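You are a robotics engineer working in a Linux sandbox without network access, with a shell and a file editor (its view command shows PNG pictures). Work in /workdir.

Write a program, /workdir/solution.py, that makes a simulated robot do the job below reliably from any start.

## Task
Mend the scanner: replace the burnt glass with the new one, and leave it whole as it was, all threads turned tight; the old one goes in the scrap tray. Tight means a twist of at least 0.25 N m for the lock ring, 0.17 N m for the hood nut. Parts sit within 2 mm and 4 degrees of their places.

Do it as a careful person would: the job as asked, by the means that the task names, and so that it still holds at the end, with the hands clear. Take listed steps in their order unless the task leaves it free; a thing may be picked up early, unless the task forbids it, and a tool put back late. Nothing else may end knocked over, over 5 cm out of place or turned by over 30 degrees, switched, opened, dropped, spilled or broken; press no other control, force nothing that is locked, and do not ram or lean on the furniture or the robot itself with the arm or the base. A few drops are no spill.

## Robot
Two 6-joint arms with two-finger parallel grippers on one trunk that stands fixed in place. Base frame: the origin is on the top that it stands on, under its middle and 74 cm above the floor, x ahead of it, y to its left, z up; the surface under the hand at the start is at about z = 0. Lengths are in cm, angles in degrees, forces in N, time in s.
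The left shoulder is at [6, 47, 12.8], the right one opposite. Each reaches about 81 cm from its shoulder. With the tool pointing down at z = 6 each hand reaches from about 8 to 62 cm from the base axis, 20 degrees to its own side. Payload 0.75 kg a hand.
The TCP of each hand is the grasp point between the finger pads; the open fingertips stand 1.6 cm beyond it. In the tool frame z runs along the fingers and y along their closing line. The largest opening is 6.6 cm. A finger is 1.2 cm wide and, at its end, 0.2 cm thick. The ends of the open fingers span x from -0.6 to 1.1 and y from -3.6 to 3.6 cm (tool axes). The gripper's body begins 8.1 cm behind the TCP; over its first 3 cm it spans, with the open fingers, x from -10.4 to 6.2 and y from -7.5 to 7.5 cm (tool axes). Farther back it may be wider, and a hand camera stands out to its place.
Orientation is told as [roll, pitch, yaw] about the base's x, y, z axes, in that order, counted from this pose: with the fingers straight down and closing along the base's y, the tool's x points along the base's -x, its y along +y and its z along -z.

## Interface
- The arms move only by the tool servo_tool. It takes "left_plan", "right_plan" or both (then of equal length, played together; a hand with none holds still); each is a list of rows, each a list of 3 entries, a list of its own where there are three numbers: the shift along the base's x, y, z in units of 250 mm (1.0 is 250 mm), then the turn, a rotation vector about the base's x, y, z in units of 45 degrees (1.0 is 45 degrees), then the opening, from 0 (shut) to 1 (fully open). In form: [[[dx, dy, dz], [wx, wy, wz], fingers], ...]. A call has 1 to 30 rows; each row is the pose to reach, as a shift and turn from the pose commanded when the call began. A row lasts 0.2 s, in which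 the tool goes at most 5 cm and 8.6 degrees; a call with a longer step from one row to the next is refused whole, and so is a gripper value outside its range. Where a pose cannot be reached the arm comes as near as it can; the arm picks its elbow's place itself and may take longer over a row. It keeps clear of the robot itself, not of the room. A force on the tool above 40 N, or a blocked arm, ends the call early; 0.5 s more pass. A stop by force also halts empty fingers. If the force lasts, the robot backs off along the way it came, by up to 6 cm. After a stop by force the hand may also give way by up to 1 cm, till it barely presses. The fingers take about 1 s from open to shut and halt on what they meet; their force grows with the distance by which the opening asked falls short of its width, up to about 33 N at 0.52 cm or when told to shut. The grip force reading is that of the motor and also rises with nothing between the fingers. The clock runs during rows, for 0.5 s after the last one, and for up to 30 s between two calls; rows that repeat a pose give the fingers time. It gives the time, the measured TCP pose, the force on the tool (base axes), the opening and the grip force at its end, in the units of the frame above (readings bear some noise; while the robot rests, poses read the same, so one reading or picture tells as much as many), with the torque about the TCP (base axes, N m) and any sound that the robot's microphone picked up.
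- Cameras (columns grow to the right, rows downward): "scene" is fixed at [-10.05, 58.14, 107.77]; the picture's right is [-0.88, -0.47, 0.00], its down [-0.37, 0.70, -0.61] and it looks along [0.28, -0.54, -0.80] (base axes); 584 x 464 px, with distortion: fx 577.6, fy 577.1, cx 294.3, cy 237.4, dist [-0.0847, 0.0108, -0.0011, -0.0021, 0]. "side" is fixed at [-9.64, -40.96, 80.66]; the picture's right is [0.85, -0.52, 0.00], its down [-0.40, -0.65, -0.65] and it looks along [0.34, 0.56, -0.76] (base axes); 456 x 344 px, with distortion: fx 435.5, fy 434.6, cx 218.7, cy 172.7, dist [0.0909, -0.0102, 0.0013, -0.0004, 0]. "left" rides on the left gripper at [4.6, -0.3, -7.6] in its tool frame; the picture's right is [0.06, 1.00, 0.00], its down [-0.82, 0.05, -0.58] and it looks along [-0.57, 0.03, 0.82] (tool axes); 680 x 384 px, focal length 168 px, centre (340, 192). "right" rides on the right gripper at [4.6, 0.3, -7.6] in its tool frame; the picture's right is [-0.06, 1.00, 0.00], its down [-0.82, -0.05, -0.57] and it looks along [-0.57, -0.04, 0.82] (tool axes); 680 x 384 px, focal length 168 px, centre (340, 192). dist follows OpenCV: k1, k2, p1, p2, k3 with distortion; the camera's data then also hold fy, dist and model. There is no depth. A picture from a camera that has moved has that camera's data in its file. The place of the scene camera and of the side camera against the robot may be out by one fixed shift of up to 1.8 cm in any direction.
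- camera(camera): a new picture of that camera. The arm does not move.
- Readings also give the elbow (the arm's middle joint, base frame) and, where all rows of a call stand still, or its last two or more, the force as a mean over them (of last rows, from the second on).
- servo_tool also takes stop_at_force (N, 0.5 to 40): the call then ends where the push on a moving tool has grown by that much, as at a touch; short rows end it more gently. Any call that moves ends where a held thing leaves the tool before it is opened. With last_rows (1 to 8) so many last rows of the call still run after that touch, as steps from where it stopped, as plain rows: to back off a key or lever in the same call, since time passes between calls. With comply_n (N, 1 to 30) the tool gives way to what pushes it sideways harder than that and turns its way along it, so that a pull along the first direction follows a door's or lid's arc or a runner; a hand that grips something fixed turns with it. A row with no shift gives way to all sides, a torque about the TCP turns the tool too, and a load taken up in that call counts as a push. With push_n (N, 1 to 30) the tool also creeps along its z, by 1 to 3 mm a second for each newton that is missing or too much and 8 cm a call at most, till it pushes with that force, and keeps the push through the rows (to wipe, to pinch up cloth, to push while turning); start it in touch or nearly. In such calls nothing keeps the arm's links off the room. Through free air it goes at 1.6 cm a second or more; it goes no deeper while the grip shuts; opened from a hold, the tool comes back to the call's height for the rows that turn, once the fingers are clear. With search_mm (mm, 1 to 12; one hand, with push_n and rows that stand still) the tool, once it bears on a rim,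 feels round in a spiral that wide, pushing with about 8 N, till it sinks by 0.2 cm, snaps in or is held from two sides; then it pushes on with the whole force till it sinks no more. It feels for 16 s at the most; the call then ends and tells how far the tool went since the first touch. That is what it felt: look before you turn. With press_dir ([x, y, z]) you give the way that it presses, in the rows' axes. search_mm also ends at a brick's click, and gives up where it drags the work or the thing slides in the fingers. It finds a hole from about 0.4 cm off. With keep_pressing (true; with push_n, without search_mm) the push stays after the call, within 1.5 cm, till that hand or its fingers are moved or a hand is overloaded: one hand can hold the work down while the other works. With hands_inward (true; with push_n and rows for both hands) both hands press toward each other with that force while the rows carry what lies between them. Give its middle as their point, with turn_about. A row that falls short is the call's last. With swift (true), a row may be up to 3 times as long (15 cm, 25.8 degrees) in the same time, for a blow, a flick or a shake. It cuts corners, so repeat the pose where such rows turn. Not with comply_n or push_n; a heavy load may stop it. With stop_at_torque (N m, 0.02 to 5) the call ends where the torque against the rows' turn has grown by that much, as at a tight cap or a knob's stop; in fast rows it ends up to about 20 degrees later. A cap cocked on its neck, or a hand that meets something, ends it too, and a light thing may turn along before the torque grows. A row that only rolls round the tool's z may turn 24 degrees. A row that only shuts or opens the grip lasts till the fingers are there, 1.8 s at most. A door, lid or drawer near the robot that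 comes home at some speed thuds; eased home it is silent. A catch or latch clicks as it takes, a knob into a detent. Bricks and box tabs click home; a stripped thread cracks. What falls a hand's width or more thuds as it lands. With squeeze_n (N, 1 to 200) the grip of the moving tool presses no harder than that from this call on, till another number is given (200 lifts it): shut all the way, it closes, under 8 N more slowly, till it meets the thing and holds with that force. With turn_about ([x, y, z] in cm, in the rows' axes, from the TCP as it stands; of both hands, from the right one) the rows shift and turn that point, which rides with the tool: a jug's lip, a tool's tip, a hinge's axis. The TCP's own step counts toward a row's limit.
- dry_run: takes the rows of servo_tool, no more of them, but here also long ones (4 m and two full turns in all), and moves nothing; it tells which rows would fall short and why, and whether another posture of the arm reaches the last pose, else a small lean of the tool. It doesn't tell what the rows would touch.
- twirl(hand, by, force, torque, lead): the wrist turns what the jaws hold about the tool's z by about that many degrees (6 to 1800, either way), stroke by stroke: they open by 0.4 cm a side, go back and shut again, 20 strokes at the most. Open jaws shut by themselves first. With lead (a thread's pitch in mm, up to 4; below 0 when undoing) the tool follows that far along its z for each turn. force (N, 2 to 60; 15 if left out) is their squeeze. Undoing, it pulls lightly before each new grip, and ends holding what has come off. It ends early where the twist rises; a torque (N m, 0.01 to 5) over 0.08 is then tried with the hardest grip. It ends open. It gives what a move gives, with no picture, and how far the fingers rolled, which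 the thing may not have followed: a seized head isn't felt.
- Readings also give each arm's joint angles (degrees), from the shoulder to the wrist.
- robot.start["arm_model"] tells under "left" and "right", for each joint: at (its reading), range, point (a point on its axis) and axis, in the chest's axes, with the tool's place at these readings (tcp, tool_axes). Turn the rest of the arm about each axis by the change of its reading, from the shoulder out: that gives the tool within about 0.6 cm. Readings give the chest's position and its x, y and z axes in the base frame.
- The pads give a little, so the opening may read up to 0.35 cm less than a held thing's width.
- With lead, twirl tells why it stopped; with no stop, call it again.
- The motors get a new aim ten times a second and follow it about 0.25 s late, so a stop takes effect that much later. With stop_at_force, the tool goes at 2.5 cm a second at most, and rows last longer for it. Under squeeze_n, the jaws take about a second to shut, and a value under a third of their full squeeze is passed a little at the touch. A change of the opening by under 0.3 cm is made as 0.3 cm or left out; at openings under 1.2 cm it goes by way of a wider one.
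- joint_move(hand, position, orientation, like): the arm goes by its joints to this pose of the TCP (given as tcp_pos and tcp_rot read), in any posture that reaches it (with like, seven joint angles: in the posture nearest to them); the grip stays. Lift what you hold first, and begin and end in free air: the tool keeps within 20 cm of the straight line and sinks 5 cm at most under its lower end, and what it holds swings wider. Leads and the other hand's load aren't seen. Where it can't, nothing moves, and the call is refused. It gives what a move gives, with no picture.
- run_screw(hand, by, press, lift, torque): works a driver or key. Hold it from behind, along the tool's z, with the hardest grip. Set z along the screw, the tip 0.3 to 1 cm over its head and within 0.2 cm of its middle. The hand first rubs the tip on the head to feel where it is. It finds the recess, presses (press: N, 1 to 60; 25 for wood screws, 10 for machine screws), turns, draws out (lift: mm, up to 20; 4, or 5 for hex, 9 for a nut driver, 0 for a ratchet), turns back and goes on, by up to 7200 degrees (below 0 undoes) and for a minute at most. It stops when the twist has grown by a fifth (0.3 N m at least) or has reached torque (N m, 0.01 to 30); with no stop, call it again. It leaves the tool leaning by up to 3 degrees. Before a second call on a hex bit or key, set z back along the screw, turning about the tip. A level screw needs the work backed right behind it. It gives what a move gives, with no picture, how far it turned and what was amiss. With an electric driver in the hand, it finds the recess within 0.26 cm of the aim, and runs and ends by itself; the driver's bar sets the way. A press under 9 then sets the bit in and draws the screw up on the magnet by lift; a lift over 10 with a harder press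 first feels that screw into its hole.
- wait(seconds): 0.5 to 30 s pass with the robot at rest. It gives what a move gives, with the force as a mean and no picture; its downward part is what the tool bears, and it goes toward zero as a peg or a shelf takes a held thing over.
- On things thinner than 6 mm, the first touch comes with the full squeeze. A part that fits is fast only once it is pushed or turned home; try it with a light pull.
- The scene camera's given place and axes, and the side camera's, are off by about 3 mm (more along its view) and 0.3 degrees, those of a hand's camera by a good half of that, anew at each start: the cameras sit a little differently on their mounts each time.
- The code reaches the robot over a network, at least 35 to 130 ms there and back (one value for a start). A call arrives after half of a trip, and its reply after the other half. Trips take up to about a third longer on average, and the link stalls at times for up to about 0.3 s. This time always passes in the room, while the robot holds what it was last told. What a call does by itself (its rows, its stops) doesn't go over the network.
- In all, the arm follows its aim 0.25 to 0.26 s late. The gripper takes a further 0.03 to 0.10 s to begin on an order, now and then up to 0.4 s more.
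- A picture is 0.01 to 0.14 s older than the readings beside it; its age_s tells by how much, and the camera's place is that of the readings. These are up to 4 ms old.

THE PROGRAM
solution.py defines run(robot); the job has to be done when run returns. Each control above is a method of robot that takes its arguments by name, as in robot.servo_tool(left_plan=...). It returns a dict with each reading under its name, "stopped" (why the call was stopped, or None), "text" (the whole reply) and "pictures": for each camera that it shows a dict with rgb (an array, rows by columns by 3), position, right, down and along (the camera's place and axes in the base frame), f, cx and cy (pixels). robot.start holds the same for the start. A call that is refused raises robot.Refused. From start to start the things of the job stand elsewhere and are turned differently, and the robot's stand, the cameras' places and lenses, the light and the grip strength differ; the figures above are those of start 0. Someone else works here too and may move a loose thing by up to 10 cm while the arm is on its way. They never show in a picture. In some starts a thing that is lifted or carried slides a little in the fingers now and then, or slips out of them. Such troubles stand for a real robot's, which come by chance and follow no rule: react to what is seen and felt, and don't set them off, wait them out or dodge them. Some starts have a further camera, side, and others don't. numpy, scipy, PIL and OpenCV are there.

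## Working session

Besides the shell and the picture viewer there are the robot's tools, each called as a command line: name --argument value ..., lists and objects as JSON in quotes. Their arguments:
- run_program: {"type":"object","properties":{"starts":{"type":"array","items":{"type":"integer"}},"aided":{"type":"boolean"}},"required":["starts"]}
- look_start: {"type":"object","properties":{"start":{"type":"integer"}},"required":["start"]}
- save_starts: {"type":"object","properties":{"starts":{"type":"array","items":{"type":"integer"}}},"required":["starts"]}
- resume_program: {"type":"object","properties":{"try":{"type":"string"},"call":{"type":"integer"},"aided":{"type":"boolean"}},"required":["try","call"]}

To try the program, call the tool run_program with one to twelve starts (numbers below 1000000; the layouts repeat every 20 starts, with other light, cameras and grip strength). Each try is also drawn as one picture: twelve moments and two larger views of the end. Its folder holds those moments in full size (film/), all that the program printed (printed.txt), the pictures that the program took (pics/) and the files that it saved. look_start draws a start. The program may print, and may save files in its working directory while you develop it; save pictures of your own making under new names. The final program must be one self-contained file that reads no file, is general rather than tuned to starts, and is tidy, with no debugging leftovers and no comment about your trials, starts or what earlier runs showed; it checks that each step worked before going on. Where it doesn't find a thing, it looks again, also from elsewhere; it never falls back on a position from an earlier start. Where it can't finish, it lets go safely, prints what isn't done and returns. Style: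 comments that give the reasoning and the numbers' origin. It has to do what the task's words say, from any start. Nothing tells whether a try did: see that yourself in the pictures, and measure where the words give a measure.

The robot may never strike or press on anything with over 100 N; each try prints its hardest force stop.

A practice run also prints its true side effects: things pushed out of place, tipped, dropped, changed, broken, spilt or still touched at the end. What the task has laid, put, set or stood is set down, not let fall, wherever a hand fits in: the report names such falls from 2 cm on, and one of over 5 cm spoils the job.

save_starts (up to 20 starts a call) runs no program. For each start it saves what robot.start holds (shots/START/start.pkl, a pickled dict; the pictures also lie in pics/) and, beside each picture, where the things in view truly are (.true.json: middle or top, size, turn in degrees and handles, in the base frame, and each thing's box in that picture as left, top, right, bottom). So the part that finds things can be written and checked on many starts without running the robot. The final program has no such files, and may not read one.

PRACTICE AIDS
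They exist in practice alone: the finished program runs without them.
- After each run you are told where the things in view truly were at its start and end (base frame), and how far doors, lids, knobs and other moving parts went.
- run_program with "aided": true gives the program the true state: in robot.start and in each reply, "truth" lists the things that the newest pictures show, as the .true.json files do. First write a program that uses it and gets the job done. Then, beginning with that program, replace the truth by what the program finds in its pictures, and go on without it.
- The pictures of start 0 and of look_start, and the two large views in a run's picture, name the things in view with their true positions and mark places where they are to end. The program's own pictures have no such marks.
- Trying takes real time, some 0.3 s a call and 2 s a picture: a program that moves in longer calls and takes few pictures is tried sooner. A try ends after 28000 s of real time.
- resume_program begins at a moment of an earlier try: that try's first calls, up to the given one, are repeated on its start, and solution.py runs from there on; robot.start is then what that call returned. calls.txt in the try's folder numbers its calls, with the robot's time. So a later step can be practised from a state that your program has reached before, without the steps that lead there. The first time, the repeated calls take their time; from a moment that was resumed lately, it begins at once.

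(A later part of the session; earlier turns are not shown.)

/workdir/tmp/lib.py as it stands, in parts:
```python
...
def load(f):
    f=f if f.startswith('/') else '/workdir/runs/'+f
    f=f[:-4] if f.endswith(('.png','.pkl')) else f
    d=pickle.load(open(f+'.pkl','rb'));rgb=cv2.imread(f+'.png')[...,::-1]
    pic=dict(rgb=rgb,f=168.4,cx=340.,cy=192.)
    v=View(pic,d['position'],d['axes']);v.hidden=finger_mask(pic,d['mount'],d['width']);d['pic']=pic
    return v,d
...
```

```bash
cd /workdir; cat src/xx.txt; cat src/e5.py; cat tmp/lib.py
```

```text
Y=lambda y:spin(y)@DOWN
class X:
    def __init__(s,R,S,sol): s.R,s.S,s.sol=R,S,sol;s.held={}
    def see(s,a,tag,*names,plate=True):
        v=a.look();h=s.held.get(a.hand);q=0
        if h:
            sh,f,ax=h;p,A=a.pose()
            f2,ax2,q=sh.fit(v,p+A@f,A@ax,[.5,.1,.2,1,4,3 if sh is HOOD else .01],A,15)
            s.held[a.hand]=(sh,A.T@(f2-p),A.T@ax2)
            for b in sh.bodies: v.cover(v.hidden,b@ax2.T+f2)
        n=s.S.update(v,a,sum(s.sol.values(),[])) if plate else 0;keep(s.R,a,v,tag)
        if h: sh,f,ax=s.held[a.hand];p,A=a.pose();s.R.say('see',tag,n,'held',f,round(q,2),'mid',p+A@(f+ax[:,2]*sh.height/2),rotvec(A@ax),s.R.tr(*names))
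        else: s.R.say('see',tag,n,s.R.tr(*names))
        return v
    def go(s,a,p,yaw,op=None,fine=False,**k):
        a.move(np.array(p,float),Y(yaw),op,**k)
        if fine: a.settle(np.array(p,float),Y(yaw))
    def pick(s,a,sh,name,foot,yaw,gz,op,sq,pyaw=0):
        foot=np.array(foot,float);ax=spin(pyaw)
        s.go(a,[*foot[:2],max(a.pose()[0][2],foot[2]+gz+4)],yaw,op)
        for dz,sp in((4,4),(sh.height-gz+2.1,1.5)):
            s.go(a,foot+[0,0,gz+dz],yaw,op,True,speed=sp);v=s.see(a,'pick',name,plate=False)
            foot,ax,q=sh.fit(v,foot,ax,[1,1,.2,.5,.5,3 if sh is HOOD else .01],search=20);s.R.say('  fit',foot,q)
        s.go(a,foot+[0,0,gz],yaw,None,True,speed=1);a.relax();st(s.R,a,'at');a.grip(0,squeeze_n=sq);st(s.R,a,'grip')
        p,A=a.pose();s.held[a.hand]=(sh,A.T@(foot-p)*[1,0,1],A.T@ax);a.move(p+[0,0,3],A,speed=1);s.see(a,'lift',name,plate=False)
    def aim(s,a,foot,yaw):
        sh,f,ax=s.held[a.hand]
        A=Y(yaw)
        if sh is HOOD: A=ax.T
        else:
            up=A@ax[:,2];A=rot(np.degrees(np.cross(up,UP)))@A
        return np.array(foot,float),A,f
    def bring(s,a,foot,yaw,fine=True,**k):
        p,A,f=s.aim(a,foot,yaw);a.move(p-A@f,A,**k)
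        if fine: a.settle(p,A,f)
    def foot(s,a):
        p,A=a.pose();return p+A@s.held[a.hand][1]
    def lower(s,a,foot,yaw,push=6,step=.3):
        p,A,f=s.aim(a,foot,yaw);t=np.r_[p[:2],s.foot(a)[2]]
        for i in range(14):
            t[2]-=step
            a.follow([a.joints_for(t-A@f,A)],free=False);now=s.foot(a);s.R.say('   low',now,a.force,now[2]-t[2])
            if a.force[2]>push and now[2]-t[2]>.15: break
            t[:2]+=np.clip(.5*(p-now)[:2],-.1,.1)
        for r in(.3,.45,.6):
            if s.foot(a)[2]<foot[2]+.25: break
            path=[a.joints_for(np.r_[p[:2]+r*min(1,k/3,(16-k)/3)*np.array([np.cos(k*.6),np.sin(k*.6)]),t[2]-.1]-A@f,A) for k in range(1,17)]
            a.follow(path,free=False);s.R.say('   wig',s.foot(a),a.force)
    def let(s,a,op,name):
        a.relax();a.grip(op);del s.held[a.hand];p,A=a.pose();a.move(p+[0,0,3],A,speed=1);s.see(a,'let',name)
    def twist(s,a,c):
        return a.torque[2]+np.cross(a.pose()[0]-c,a.force)[2]/100
    def centre(s,a,p):
        yaw=yaw_of(a.pose()[1]);a.settle(p,Y(yaw),within=.08,height=.2)
    def tighten(s,a,c,z,op,name,limit):
        R=s.R
        for k in range(8):
            a.stroke((160*a.roll_sense-a.q[5])*a.roll_sense,opening=op);s.centre(a,np.r_[c[:2],z]);a.relax();a.grip(0,squeeze_n=200)
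            for i in range(60):
                t=s.twist(a,c);q=a.q[5]
                if a.q[5]<-140: break
                a.stroke(-30 if t<.13 else -5,-.1*(30 if t<.13 else 5)/360)
                if s.twist(a,c)>.13: R.say('turn',a.q[5],'gap',a.command[5]-a.q[5],'tw',s.twist(a,c),a.force,a.width)
                if s.twist(a,c)>limit: break
                if s.twist(a,c)>.13 and i%4==0: s.see(a,'t',name,plate=False)
            st(R,a,'stroke')
            if s.twist(a,c)>.13: break
        s.see(a,'t',name,plate=False);a.relax();st(R,a,'eased');a.grip(op);s.see(a,'t',name,plate=False)
Y=lambda y:spin(y)@DOWN
class X:
    def __init__(s,R,S,sol): s.R,s.S,s.sol=R,S,sol;s.held={}
    def see(s,a,tag,*names,plate=True):
        v=a.look();h=s.held.get(a.hand);q=0
        if h:
            sh,f,ax=h;p,A=a.pose()
            f2,ax2,q=sh.fit(v,p+A@f,A@ax,[.5,.1,.2,1,4,3 if sh is HOOD else .01],A,15)
            s.held[a.hand]=(sh,A.T@(f2-p),A.T@ax2)
            for b in sh.bodies: v.cover(v.hidden,b@ax2.T+f2)
        n=s.S.update(v,a,sum(s.sol.values(),[])) if plate else 0;keep(s.R,a,v,tag)
        if h: sh,f,ax=s.held[a.hand];p,A=a.pose();s.R.say('see',tag,n,'held',f,round(q,2),'mid',p+A@(f+ax[:,2]*sh.height/2),rotvec(A@ax),s.R.tr(*names))
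        else: s.R.say('see',tag,n,s.R.tr(*names))
        return v
    def go(s,a,p,yaw,op=None,fine=False,**k):
        a.move(np.array(p,float),Y(yaw),op,**k)
        if fine: a.settle(np.array(p,float),Y(yaw))
    def pick(s,a,sh,name,foot,yaw,gz,op,sq,pyaw=0):
        foot=np.array(foot,float);ax=spin(pyaw)
        s.go(a,[*foot[:2],max(a.pose()[0][2],foot[2]+gz+4)],yaw,op)
        for dz,sp in((4,4),(sh.height-gz+2.1,1.5)):
            s.go(a,foot+[0,0,gz+dz],yaw,op,True,speed=sp);v=s.see(a,'pick',name,plate=False)
            foot,ax,q=sh.fit(v,foot,ax,[1,1,.2,.5,.5,3 if sh is HOOD else .01],search=20);s.R.say('  fit',foot,q)
        s.go(a,foot+[0,0,gz],yaw,None,True,speed=1);a.relax();st(s.R,a,'at');a.grip(0,squeeze_n=sq);st(s.R,a,'grip')
        p,A=a.pose();s.held[a.hand]=(sh,A.T@(foot-p)*[1,0,1],A.T@ax);a.move(p+[0,0,3],A,speed=1);s.see(a,'lift',name,plate=False)
    def aim(s,a,foot,yaw):
        sh,f,ax=s.held[a.hand]
        A=Y(yaw)
        if sh is HOOD: A=ax.T
        else:
            up=A@ax[:,2];A=rot(np.degrees(np.cross(up,UP)))@A
        return np.array(foot,float),A,f
    def bring(s,a,foot,yaw,fine=True,**k):
        p,A,f=s.aim(a,foot,yaw);a.move(p-A@f,A,**k)
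        if fine: a.settle(p,A,f)
    def foot(s,a):
        p,A=a.pose();return p+A@s.held[a.hand][1]
    def lower(s,a,foot,yaw,push=6,step=.3):
        p,A,f=s.aim(a,foot,yaw);t=np.r_[p[:2],s.foot(a)[2]]
        for i in range(14):
            t[2]-=step
            a.follow([a.joints_for(t-A@f,A)],free=False);now=s.foot(a);s.R.say('   low',now,a.force,now[2]-t[2])
            if a.force[2]>push and now[2]-t[2]>.15: break
            t[:2]+=np.clip(.5*(p-now)[:2],-.1,.1)
        for r in(.3,.45,.6):
            if s.foot(a)[2]<foot[2]+.25: break
            path=[a.joints_for(np.r_[p[:2]+r*min(1,k/3,(16-k)/3)*np.array([np.cos(k*.6),np.sin(k*.6)]),t[2]-.1]-A@f,A) for k in range(1,17)]
            a.follow(path,free=False);s.R.say('   wig',s.foot(a),a.force)
    def let(s,a,op,name):
        a.relax();a.grip(op);del s.held[a.hand];p,A=a.pose();a.move(p+[0,0,3],A,speed=1);s.see(a,'let',name)
    def twist(s,a,c):
        return a.torque[2]+np.cross(a.pose()[0]-c,a.force)[2]/100
    def centre(s,a,p):
        yaw=yaw_of(a.pose()[1]);a.settle(p,Y(yaw),within=.08,height=.2)
    def tighten(s,a,c,z,op,name,limit):
        R=s.R
        for k in range(8):
            a.stroke((160*a.roll_sense-a.q[5])*a.roll_sense,opening=op);s.centre(a,np.r_[c[:2],z]);a.relax();a.grip(0,squeeze_n=200)
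            for i in range(60):
                t=s.twist(a,c);q=a.q[5]
                if a.q[5]<-140: break
                a.stroke(-30 if t<.13 else -5,-.1*(30 if t<.13 else 5)/360)
                if s.twist(a,c)>.13: R.say('turn',a.q[5],'gap',a.command[5]-a.q[5],'tw',s.twist(a,c),a.force,a.width)
                if s.twist(a,c)>limit: break
                if s.twist(a,c)>.13 and i%4==0: s.see(a,'t',name,plate=False)
            st(R,a,'stroke')
            if s.twist(a,c)>.13: break
        s.see(a,'t',name,plate=False);a.relax();st(R,a,'eased');a.grip(op);s.see(a,'t',name,plate=False)
def exp(R):
    S,L,Rt=resume(R,[('008_start0',361),('009_start0',66),('010_start0',262),('012_start0',66)],0,0,'010_start0/p263_in');c=np.array([24.5,5,0]);a=L
    x=X(R,S,{'ring':[cyl([0,0],(2.7,6.2),(2.7,9.9))]})
    a.sag=a.command-a.q-a.load;x.go(a,c+[0,0,13],-45,6.6,True);x.see(a,'ring');x.go(a,c+[0,0,9.9],-45,6.6,True,speed=1);x.see(a,'ring')
    x.tighten(a,c,9.9,6.6,'lock ring',.55)
    x.go(a,c+[0,0,16],-45,6.6,True,speed=1.5)
    x.pick(a,HOOD,'air hood',[18.1,30.1,0],-45,6.9,6.0,200)
    x.go(a,[18.1,30.1,18],-45)
    x.bring(a,c+[0,0,11],-45);x.see(a,'over','air hood');x.bring(a,c+[0,0,10.2],-45,speed=1);x.bring(a,c+[0,0,7.7],-45,speed=.8);x.see(a,'over','air hood');x.lower(a,c+[0,0,6.2],-45);x.see(a,'in','air hood');x.let(a,6,'air hood')
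    x.sol={'hood':[b+[0,0,6.2] for b in HOOD.bodies]}
    x.go(a,c+[0,0,17],-45,3.8);x.go(a,[14.4,14.1,14],-45)
    x.pick(a,NUT,'hood nut',[14.4,14.1,0],-45,3.3,3.8,200);n=c+[0,7,0]
    x.go(a,[14.4,14.1,13],-45);x.bring(a,n+[0,0,9.5],-45);x.see(a,'over','hood nut')
    yaw=-45+(160-a.q[5])*a.roll_sense;x.bring(a,n+[0,0,8.3],yaw);x.see(a,'over','hood nut');x.bring(a,n+[0,0,7.8],yaw,speed=.8);x.lower(a,n+[0,0,7.2],yaw);x.see(a,'in','hood nut')
    def pull():
        z=a.pose()[0][2];up=a.rise(.9);a.send([a.command+up]*2);st(R,a,'  pull');a.send([a.command-up])
    for k in range(4):
        a.stroke(-75,-.02);st(R,a,'turn');x.see(a,'t','hood nut',plate=False);pull()
import sys;sys.path.insert(0,'/workdir')
import pickle,numpy as np,cv2,glob
from solution import *
np.set_printoptions(suppress=True,linewidth=200,precision=2)
def load(f):
    f=f if f.startswith('/') else '/workdir/runs/'+f
    f=f[:-4] if f.endswith(('.png','.pkl')) else f
    d=pickle.load(open(f+'.pkl','rb'));rgb=cv2.imread(f+'.png')[...,::-1]
    pic=dict(rgb=rgb,f=168.4,cx=340.,cy=192.)
    v=View(pic,d['position'],d['axes']);v.hidden=finger_mask(pic,d['mount'],d['width']);d['pic']=pic
    return v,d
def ortho(v,c,z,half,res):
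    g=np.arange(-half,half,res);X,Y=np.meshgrid(g,-g)
    P=np.stack([X+c[0],Y+c[1],0*X+z],-1)
    return cv2.remap(v.rgb,v.project(P).astype(np.float32),None,cv2.INTER_CUBIC)
def show(im,gain=1.6): return (255*np.clip(im[...,::-1]/255.*gain,0,1)**.8).astype(np.uint8).copy()
def sheet(ims,cols,out='/workdir/tmp/m.png'):
    h=max(i.shape[0] for i in ims); w=max(i.shape[1] for i in ims);rows=-(-len(ims)//cols)
    W=np.zeros((h*rows,w*cols,3),np.uint8)
    for k,i in enumerate(ims): W[(k//cols)*h:(k//cols)*h+i.shape[0],(k%cols)*w:(k%cols)*w+i.shape[1]]=i
    cv2.imwrite(out,W)
def cyl(c,*rs): return np.vstack([circle([c[0],c[1],z],r) for r,z in rs])
def overlay(v,c,crop=(190,20,490,300),sc=2,solids=()):
    x0,y0,x1,y1=crop;im=cv2.resize(show(v.rgb[y0:y1,x0:x1]),None,fx=sc,fy=sc,interpolation=cv2.INTER_CUBIC)
    C=np.array([[-1,-1,1],[1,-1,1],[1,1,1],[-1,1,1]])*[PLATE_X,PLATE_Y,PLATE_Z]+[c[0],c[1],0]
    P=np.vstack([a+np.linspace(0,1,40)[:,None]*(b-a) for a,b in zip(C,np.roll(C,-1,0))]+[[[c[0],c[1]+y,z] for y in(-7,7) for z in(6.6,7.6)]])
    for p in v.project(P): cv2.circle(im,tuple(np.round(((p-[x0,y0]+.5)*sc-.5)*16).clip(-1e5,1e5).astype(int).tolist()),12,(255,0,255),-1,cv2.LINE_AA,4)
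    return im
```

```bash
cd /workdir; python3 -c "
import pickle
T=pickle.load(open('tmp/T.pkl','rb'))
print(type(T));
for t in (T[0] if not isinstance(T[0],dict) else T[0].items()): print(t)
s=pickle.load(open('shots/0/start.pkl','rb'));print(s.keys());print(s['arm_model']['left']);print(s['text'])
"; cat tmp/ba.py; cat mont.py; nproc; free -g
```

```text
<class 'dict'>
('new glass', {'name': 'new glass', 'centre': [37.8, 1.2, 0.8], 'size': [3.6, 3.6, 1.5], 'yaw': -105.0, 'tilt': 0, 'foot_top_z': [0.0, 1.5], 'box': [273, 117, 293, 138]})
('seal ring', {'name': 'seal ring', 'centre': [24.5, 5.0, 8.8], 'size': [4.2, 4.2, 1.0], 'yaw': -90.0, 'tilt': 0, 'foot_top_z': [8.3, 9.3], 'box': [267, 6, 290, 43]})
('air hood', {'name': 'air hood', 'centre': [24.5, 5.0, 9.4], 'size': [16.4, 6.5, 6.4], 'yaw': -90.0, 'tilt': 0, 'foot_top_z': [6.2, 12.6], 'box': [225, 0, 353, 67]})
('lock ring', {'name': 'lock ring', 'centre': [24.5, 5.0, 8.3], 'size': [5.4, 5.4, 2.5], 'yaw': -90.0, 'tilt': 0, 'foot_top_z': [7.1, 9.6], 'box': [259, 0, 288, 44]})
('hood nut', {'name': 'hood nut', 'centre': [24.5, -2.0, 8.0], 'size': [2.4, 2.4, 2.8], 'yaw': -90.0, 'tilt': 0, 'foot_top_z': [6.6, 9.4], 'box': [203, 3, 234, 36]})
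('burnt glass', {'name': 'burnt glass', 'centre': [24.5, 5.0, 8.0], 'size': [3.6, 3.6, 1.5], 'yaw': -90.0, 'tilt': 0, 'foot_top_z': [7.3, 8.8], 'box': [270, 9, 290, 42]})
('scrap tray', {'name': 'scrap tray', 'centre': [23.7, -16.5, 1.3], 'size': [13.0, 10.0, 2.6], 'yaw': -131.0, 'tilt': 0, 'foot_top_z': [0.0, 2.6], 'box': [69, 0, 205, 81]})
('leaflet', {'name': 'leaflet', 'centre': [54.2, -3.1, 13.3], 'size': [42.0, 19.3, 26.5], 'yaw': -93.0, 'tilt': 0, 'foot_top_z': [0.0, 26.5], 'box': [132, 146, 364, 334]})
dict_keys(['stopped', 'text', 't', 'left_tcp_pos', 'left_tcp_rot', 'left_wrist_force', 'left_wrist_torque', 'left_gripper_width', 'left_gripper_force', 'left_joint angles', 'left_elbow', 'right_tcp_pos', 'right_tcp_rot', 'right_wrist_force', 'right_wrist_torque', 'right_gripper_width', 'right_gripper_force', 'right_joint angles', 'right_elbow', 'chest position', 'chest axes', 'pictures', 'arm_model'])
{'at': [51.73, 18.17, 0.0, 56.62, 0.06, 106.47, 51.33], 'range': [[-175.0, 175.0], [-104.0, 70.0], [0.0, 0.0], [2.0, 178.0], [-175.0, 175.0], [-105.0, 126.0], [-175.0, 175.0]], 'point': [[6.0, 47.0, -4.8], [6.0, 47.0, 0.0], [6.0, 47.0, 0.0], [15.3, 35.21, 26.65], [27.25, 20.06, 31.89], [33.23, 12.49, 34.52], [33.08, 12.66, 24.05]], 'axis': [[0.0, 0.0, -1.0], [0.7851, 0.6194, 0.0], [0.0, 0.0, 0.0], [0.7851, 0.6194, 0.0], [-0.5977, 0.7576, -0.2622], [0.7852, 0.6192, -0.0011], [0.0145, -0.0167, 0.9998]], 'slides': [False, False, False, False, False, False, False], 'tcp': [32.95, 12.82, 14.55], 'tool_axes': [[-0.9999, 0.0064, 0.0138], [0.0066, 0.9998, 0.0166], [-0.0137, 0.0167, -0.9998]]}
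t: 0.0
left_tcp_pos: [32.95, 12.83, 27.36]
left_tcp_rot: [1.0, 0.8, -0.4]
left_wrist_force: [-0.5, 0.5, -0.3]
left_wrist_torque: [-0.01, 0.03, -0.03]
left_gripper_width: 6.59
left_gripper_force: 0.1
left_joint angles: [51.7, 18.2, 0.0, 56.6, 0.1, 106.5, 51.3]
left_elbow: [15.3, 35.18, 39.5]
right_tcp_pos: [32.6, -13.42, 27.4]
right_tcp_rot: [-0.9, 0.6, 0.5]
right_wrist_force: [-0.1, 0.4, -0.7]
right_wrist_torque: [0.0, 0.0, -0.02]
right_gripper_width: 6.59
right_gripper_force: 0.0
right_joint angles: [51.6, 16.4, 0.0, 59.2, 0.0, 105.5, 51.1]
right_elbow: [14.79, -35.9, 39.9]
chest position: [0.0, 0.01, 12.8]
chest axes: [[1.0, -0.0002, 0.0], [0.0002, 1.0, 0.0], [0.0, 0.0, 1.0]]
from lib import *
from scipy.optimize import least_squares
SH={'hood nut':NUT,'new glass':GLASS,'burnt glass':GLASS,'seal ring':SEAL,'lock ring':RING,'air hood':HOOD}
def prep(f,c):
    v,d=load(f);ch=Chain.__new__(Chain);ch.__dict__=d['chain']
    for t in d['truth'] or []:
        if t['name'] in SH and t['centre'][2]>6:
            sh=SH[t['name']];ax=spin(t['yaw']+90) if sh is HOOD else np.eye(3)
            for b in sh.bodies: v.cover(v.hidden,(b*[1.08,1.03,1])@ax.T+t['centre']-[0,0,sh.height/2])
    v.cover(v.hidden,cyl(c,(2.3,6.2),(2.3,7.8)))
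    return dict(v=v,d=d,ch=ch,f=f,c=np.array([*c,0.]))
def aim(o,off,mp,mr):
    p,A,_=o['ch'].forward(o['d']['q']+off);m=o['d']['mount'];o['v'].position=p+A@(m[0]+mp)-o['c'];o['v'].axes=A@rot(mr)@m[1]
def measure(o,reach):
    v=o['v'];hid=cv2.dilate(v.hidden,np.ones((7,7),np.uint8)).astype(np.float32);hid[:4]=hid[-4:]=hid[:,:4]=hid[:,-4:]=1
    C=np.array([[-1,-1,1],[1,-1,1],[1,1,1],[-1,1,1]])*[PLATE_X,PLATE_Y,PLATE_Z];out=[]
    for k,(a,b) in enumerate(zip(C,np.roll(C,-1,0))):
        t=(b-a)/length(b-a);P=a+np.arange(.3,length(b-a)-.29,.2)[:,None]*t;n3=np.cross(t,UP);beyond=(v.position-a)@n3
        ang=np.degrees(np.arctan2(beyond,v.position[2]-6.2));Q=P-(beyond>0)*.6*UP
        ok=sample(hid,v.project(Q))[:,0]==0
        if ok.sum()<8: continue
        px,n=v.outward(Q[ok],-t);e=straight_edge(v,px,n,reach)
        if e is None: continue
        for end,of in zip((0,-1),e[0]): out.append((P[ok][end],n3,px[end]+of*n[end],n[end],ang,e[1],k))
    return out
def solve(O,model,p0,sp,sd=np.array([.1,.1,.1,.15,.15,.2]),its=3):
    groups=sorted({o['g'] for o in O});G=len(groups);n=len(p0)
    x=np.r_[p0,np.zeros(12*G),np.zeros(6*len(O))]
    for gi,g in enumerate(groups): x[n+12*gi:n+12*gi+6]=np.median([o['d']['state'][3:9] if o['d']['hand']=='left' else o['d']['state'][9:15] for o in O if o['g']==g],0)
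    def one(i,x):
        o=O[i];g=x[n+12*groups.index(o['g']):][:12];dl=x[n+12*G+6*i:][:6];aim(o,g[:6]+dl,g[6:9],g[9:12])
        if not o.get('m'): return np.zeros(0)
        P,n3,tg,nn,ang,w,k=map(np.array,zip(*o['m']));X,b,s=model(x[:n],P,n3,ang,k)
        return (((tg-o['v'].project(X))*nn).sum(1)-b)
    for it in range(its):
        for i,o in enumerate(O): o['m']=None;one(i,x);o['m']=measure(o,[5,3,2][it])
        for _ in range(4):
            H=np.zeros((len(x),)*2);gq=np.zeros(len(x));sig=np.r_[sp,np.tile([1,1,1,3,3,3,.03,.03,.03,.2,.2,.2],G),np.tile(sd,len(O))]
            H+=np.diag(sig**-2.);gq-=(x-np.r_[p0,np.zeros(len(x)-n)])/sig**2
            for i,o in enumerate(O):
                r=one(i,x)
                if not len(r): continue
                idx=list(range(n))+list(range(n+12*groups.index(o['g']),n+12*groups.index(o['g'])+12))+list(range(n+12*G+6*i,n+12*G+6*i+6))
                J=[]
                for k in idx: y=x.copy();y[k]+=1e-3;J.append((one(i,y)-r)/1e-3)
                J=np.array(J).T;w=1/(.3**2+.64/np.array([m[5] for m in o['m']]))/(1+(r/.7)**2)
                H[np.ix_(idx,idx)]+=J.T@(J*w[:,None]);gq[idx]-=J.T@(r*w)
            x=x+np.linalg.solve(H,gq)
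    rows=[]
    for i,o in enumerate(O):
        for r,m in zip(one(i,x),o['m'] or []): rows.append((m[4],r,m[6],m[5],i))
    return x[:n],x[n:n+12*G].reshape(G,12),x[n+12*G:].reshape(-1,6),np.array(rows)
def model(p,P,n3,ang,k):
    X=P+n3*np.where(k%2,p[0],p[1])[:,None]-(ang>0)[:,None]*p[2]*UP
    return X,np.where(ang>0,p[4],p[3]),0
def plot(rows):
    im=np.full((400,1000,3),255,np.uint8);cv2.line(im,(0,200),(1000,200),(0,0,0))
    for a in range(-60,60,10): cv2.putText(im,str(a),(int(600+a*9),395),0,.4,(0,0,0))
    for y in(-1,1): cv2.line(im,(0,200+y*80),(1000,200+y*80),(200,200,200))
    for a,r,k,w,i in rows: cv2.circle(im,(int(600+a*9),int(200-r*80)),2,[(255,0,0),(0,160,0),(0,200,255),(0,0,255)][int(k)],-1)
    cv2.imwrite('m.png',im)
if __name__=='__main__':
    O=[]
    for f in sorted(glob.glob('../runs/00[89]_start0/p*.pkl')+glob.glob('../runs/01[03]_start0/p*.pkl')):
        o=prep(f[8:],(24.5,5));p=o['ch'].forward(o['d']['q'])[0]
        if abs(p[0]-24.5)<6 and abs(p[1]-5)<9: o['g']=o['d']['hand'];O.append(o)
    O=O[::1];print(len(O))
    p,g,dl,rows=solve(O,model,np.array([0,0,.6,0,0]),np.array([.1,.1,.5,1,1]))
    print(p.round(3));print(g);print(dl.std(0),rows[:,1].std());plot(rows)
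import sys,numpy as np,cv2
# usage: mont.py out cols scale gain files...
out,cols,sc,gain=sys.argv[1],int(sys.argv[2]),float(sys.argv[3]),float(sys.argv[4])
ims=[]
for f in sys.argv[5:]:
    crop=None
    if ':' in f: f,c=f.split(':'); crop=list(map(int,c.split(',')))
    im=cv2.imread(f)
    if crop: im=im[crop[1]:crop[3],crop[0]:crop[2]]
    im=(255*np.clip(im/255.*gain,0,1)**0.8).astype(np.uint8)
    im=cv2.resize(im,None,fx=sc,fy=sc,interpolation=cv2.INTER_CUBIC)
    cv2.putText(im,f.split('/')[-1],(3,im.shape[0]-5),0,0.5,(0,255,255),1)
    ims.append(im)
h=max(i.shape[0] for i in ims); w=max(i.shape[1] for i in ims)
rows=-(-len(ims)//cols)
W=np.zeros((h*rows,w*cols,3),np.uint8)
for k,i in enumerate(ims): W[(k//cols)*h:(k//cols)*h+i.shape[0],(k%cols)*w:(k%cols)*w+i.shape[1]]=i
cv2.imwrite(out,W)
2
               total        used        free      shared  buff/cache   available
Mem:               3           0           3           0           0           3
Swap:              0           0           0
```

```bash
cd /workdir; python3 mont.py tmp/m.png 3 1.0 1.2 shots/0/pics/000_scene.png shots/1/pics/000_scene.png shots/2/pics/000_scene.png shots/3/pics/000_scene.png shots/4/pics/000_scene.png shots/5/pics/000_scene.png; ls shots/*/pics/*side.png
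```

```text
shots/0/pics/000_side.png
shots/1/pics/000_side.png
shots/10/pics/000_side.png
shots/11/pics/000_side.png
shots/12/pics/000_side.png
shots/13/pics/000_side.png
shots/14/pics/000_side.png
shots/15/pics/000_side.png
shots/16/pics/000_side.png
shots/17/pics/000_side.png
shots/18/pics/000_side.png
shots/19/pics/000_side.png
shots/2/pics/000_side.png
shots/3/pics/000_side.png
shots/4/pics/000_side.png
shots/5/pics/000_side.png
shots/6/pics/000_side.png
shots/7/pics/000_side.png
shots/8/pics/000_side.png
shots/9/pics/000_side.png
```

View /workdir/tmp/m.png

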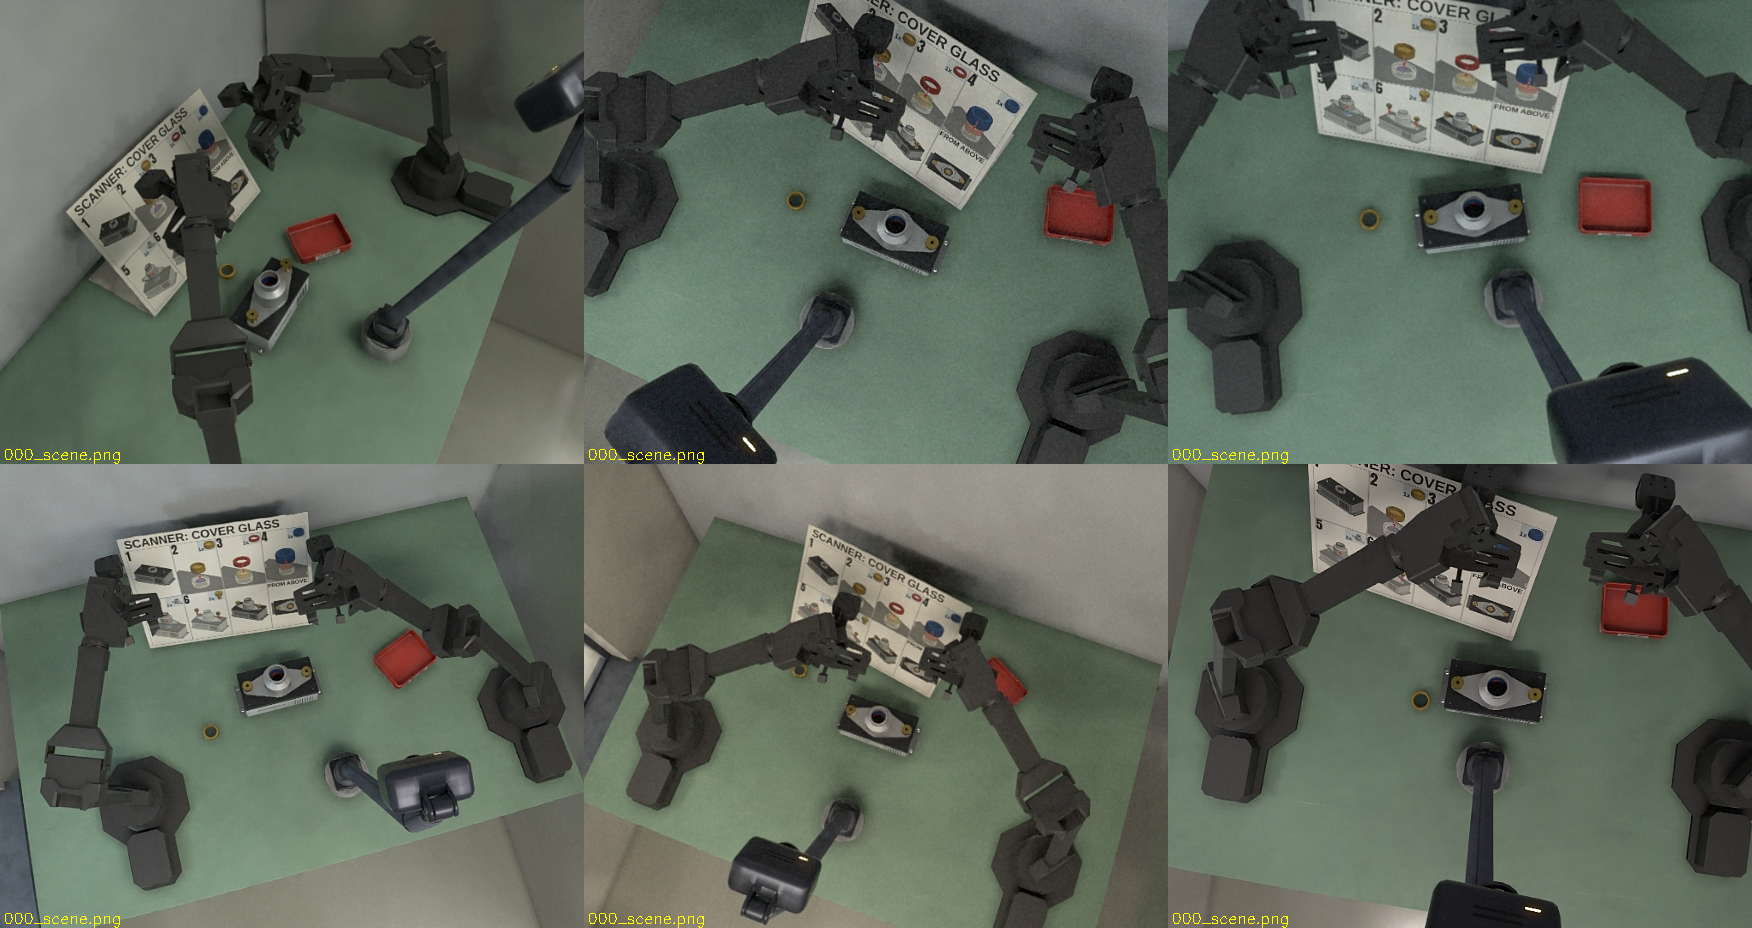

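```bash
cd /workdir; python3 -c "
import pickle,numpy as np
T=pickle.load(open('tmp/T.pkl','rb'))
for k in range(20):
    t=T[k];s=pickle.load(open(f'shots/{k}/start.pkl','rb'))
    g=lambda n:(t[n]['centre'][:2],t[n]['yaw']) if n in t else None
    print(k,'sc',g('air hood'),'glass',g('new glass')[0],'tray',g('scrap tray'),'leaf',g('leaflet'),'L',s['left_tcp_pos'],'R',s['right_tcp_pos'], np.round(s['pictures']['scene']['position']),np.round(s['pictures']['side']['position']), s['arm_model']['left']['point'][1])
"; cat shots/0/pics/000_scene.true.json | head -c 3000
```

```text
0 sc ([24.5, 5.0], -90.0) glass [37.8, 1.2] tray ([23.7, -16.5], -131.0) leaf ([54.2, -3.1], -93.0) L [32.95, 12.83, 27.36] R [32.6, -13.42, 27.4] [-10.  58. 108.] [-10. -41.  81.] [6.0, 47.0, 0.0]
1 sc ([19.5, -5.0], -90.0) glass [18.7, 15.1] tray ([37.2, -36.4], -76.0) leaf ([43.5, 3.4], -103.0) L [28.17, 6.48, 27.25] R [32.91, -25.89, 27.5] [ -0. -10. 108.] [-34. -58.  74.] [6.0, 47.0, 0.0]
2 sc ([14.5, 5.0], -90.0) glass [17.2, 23.1] tray ([13.8, -20.8], -100.0) leaf ([37.5, 8.1], -108.0) L [31.6, 27.43, 27.47] R [28.45, -4.07, 27.27] [-5.  9. 99.] [-46. -38.  60.] [6.0, 47.0, 0.0]
3 sc ([24.5, 10.0], -90.0) glass [18.3, 28.1] tray ([24.0, -22.3], -67.0) leaf ([50.9, 16.4], -96.0) L [34.86, 36.89, 27.51] R [28.61, -3.01, 27.29] [-19.  17. 134.] [-29. -41.  76.] [6.0, 47.0, 0.0]
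4 sc ([24.5, 0.0], -90.0) glass [31.6, 24.2] tray ([44.7, -24.7], -120.0) leaf ([49.4, 9.5], -100.0) L [26.95, 10.69, 30.76] R [32.54, -13.72, 27.37] [ -6. -10. 140.] [-18. -51.  81.] [6.0, 47.0, 0.0]
5 sc ([14.5, 0.0], -90.0) glass [11.0, 13.7] tray ([35.0, -25.0], -86.0) leaf ([38.9, 16.8], -101.0) L [27.92, 7.32, 27.31] R [31.35, -16.21, 27.37] [  1.   3. 110.] [-16.  56.  86.] [6.0, 47.0, 0.0]
6 sc ([29.5, 10.0], -90.0) glass [11.7, 22.7] tray ([31.3, -20.1], -111.0) leaf ([53.4, 23.9], -71.0) L [31.86, 27.15, 27.46] R [30.05, -47.02, 32.4] [ 7. 47. 96.] [-59.  44. 109.] [6.0, 47.0, 0.0]
7 sc ([29.5, 5.0], -90.0) glass [20.5, 9.0] tray ([29.6, -16.6], -148.0) leaf ([54.4, 18.2], -91.0) L [30.05, 18.72, 27.45] R [33.26, -11.85, 27.35] [  3.   3. 104.] [-20.  60.  71.] [6.0, 47.0, 0.0]
8 sc ([19.5, 0.0], -90.0) glass [21.2, 16.2] tray ([19.9, -31.1], -78.0) leaf ([45.0, 1.1], -81.0) L [32.91, 12.75, 27.29] R [30.58, -17.77, 27.43] [-12. -15.  95.] [-35.  40. 111.] [6.0, 47.0, 0.0]
9 sc ([14.5, 5.0], -90.0) glass [13.0, 32.7] tray ([25.9, -21.2], -92.0) leaf ([43.0, 20.2], -87.0) L [39.87, 39.25, 27.41] R [30.01, -47.06, 32.4] [-10. -14. 112.] [-15.  48.  95.] [6.0, 47.0, 0.0]
10 sc ([14.5, 10.0], -90.0) glass [0.9, 19.3] tray ([29.4, -18.3], -104.0) leaf ([39.5, 13.8], -94.0) L [28.23, 30.95, 35.69] R [30.02, -47.04, 32.39] [-32.  -5. 141.] [-23.  46.  89.] [6.0, 47.0, 0.0]
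11 sc ([14.5, 10.0], -90.0) glass [14.8, 26.6] tray ([29.9, -21.3], -110.0) leaf ([38.7, 15.7], -101.0) L [32.72, 40.88, 33.19] R [30.03, -47.0, 32.41] [  3. -10. 113.] [-27.  54.  82.] [6.0, 47.0, 0.0]
12 sc ([14.5, 10.0], -90.0) glass [23.7, 34.9] tray ([31.3, -21.8], -77.0) leaf ([43.6, 24.8], -91.0) L [30.1, 41.87, 31.7] R [30.04, -46.97, 32.4] [-26.  68. 121.] [29. 54. 94.] [6.0, 47.0, 0.0]
13 sc ([24.5, 5.0], -90.0) glass [31.8, 33.8] tray None leaf ([46.8, 18.8], -89.0) L [37.14, 36.02, 27.48] R [30.08, -47.02, 32.41] [  7. -15. 109.] [-16.  41.  86.] [6.0, 47.0, 0.0]
14 sc ([34.5, 0.0], -90.0) glass [27.0, 27.0] tray ([47.3, -32.2], -80.0) leaf ([60.5, 7.3], -96.0) L [32.38, 14.12, 27.36] R [26.9, -10.36, 30.61] [  6.   7. 109.] [ 60.   5. 142.] [6.0, 47.0, 0.0]
15 sc ([24.5, 0.0], -90.0) glass [13.9, 1.8] tray ([27.9, -19.0], -93.0) leaf ([55.1, 4.2], -91.0) L [27.35, 9.46, 29.88] R [31.83, -15.27, 27.37] [-12.  33. 130.] [51. 58. 67.] [6.0, 47.0, 0.0]
16 sc ([19.5, 10.0], -90.0) glass [4.0, 12.8] tray None leaf ([43.7, 20.5], -73.0) L [40.18, 44.75, 27.46] R [30.04, -46.96, 32.42] [-23.   4. 114.] [-40.  58.  82.] [6.0, 47.0, 0.0]
17 sc ([24.5, 10.0], -90.0) glass [11.1, 15.4] tray ([19.9, -22.5], -70.0) leaf ([52.5, 17.5], -84.0) L [29.43, 19.74, 27.46] R [30.05, -46.98, 32.38] [-2. 44. 96.] [-79.  65.  67.] [6.0, 47.0, 0.0]
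18 sc ([29.5, 0.0], -90.0) glass [21.2, 30.0] tray ([28.7, -33.8], -117.0) leaf ([47.1, 4.0], -81.0) L [32.58, 13.69, 27.35] R [27.22, -9.33, 27.34] [  4. -12. 109.] [-14.  48.  86.] [6.0, 47.0, 0.0]
19 sc ([14.5, 5.0], -90.0) glass [9.5, 19.6] tray ([14.1, -21.4], -95.0) leaf ([39.4, 7.0], -91.0) L [35.38, 29.09, 27.48] R [28.32, -4.87, 27.24] [-13.   5. 100.] [-5. 59. 76.] [6.0, 47.0, 0.0]
{"time_s": 0.0, "things": [{"name": "new glass", "centre": [37.8, 1.2, 0.8], "size": [3.6, 3.6, 1.5], "yaw": -105.0, "tilt": 0, "foot_top_z": [0.0, 1.5], "box": [219, 264, 236, 280]}, {"name": "seal ring", "centre": [24.5, 5.0, 8.8], "size": [4.2, 4.2, 1.0], "yaw": -90.0, "tilt": 0, "foot_top_z": [8.3, 9.3], "box": [264, 281, 275, 286]}, {"name": "air hood", "centre": [24.5, 5.0, 9.4], "size": [16.4, 6.5, 6.4], "yaw": -90.0, "tilt": 0, "foot_top_z": [6.2, 12.6], "box": [247, 267, 292, 327]}, {"name": "lock ring", "centre": [24.5, 5.0, 8.3], "size": [5.4, 5.4, 2.5], "yaw": -90.0, "tilt": 0, "foot_top_z": [7.1, 9.6], "box": [261, 276, 278, 285]}, {"name": "hood nut", "centre": [24.5, 12.0, 8.0], "size": [2.4, 2.4, 2.8], "yaw": -90.0, "tilt": 0, "foot_top_z": [6.6, 9.4], "box": [246, 309, 259, 323]}, {"name": "hood nut", "centre": [24.5, -2.0, 8.0], "size": [2.4, 2.4, 2.8], "yaw": -90.0, "tilt": 0, "foot_top_z": [6.6, 9.4], "box": [281, 258, 292, 273]}, {"name": "burnt glass", "centre": [24.5, 5.0, 8.0], "size": [3.6, 3.6, 1.5], "yaw": -90.0, "tilt": 0, "foot_top_z": [7.3, 8.8]}, {"name": "scrap tray", "top": [23.7, -16.5, 0.4], "size": [12.4, 9.4], "yaw": -131.0}, {"name": "scrap tray", "centre": [23.7, -16.5, 1.3], "size": [13.0, 10.0, 2.6], "yaw": -131.0, "tilt": 0, "foot_top_z": [0.0, 2.6], "box": [287, 213, 352, 264]}, {"name": "leaflet", "centre": [54.2, -3.1, 13.3], "size": [42.0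, 19.3, 26.5], "yaw": -93.0, "tilt": 0, "foot_top_z": [0.0, 26.5], "box": [66, 88, 261, 318]}]}
```

```bash
cd /workdir; python3 mont.py tmp/m.png 4 1.0 1.2 $(for i in 0 1 2 3 4 5 6 7 8 9 10 11; do echo shots/$i/pics/000_side.png; done)
```

```text
(no output)
```

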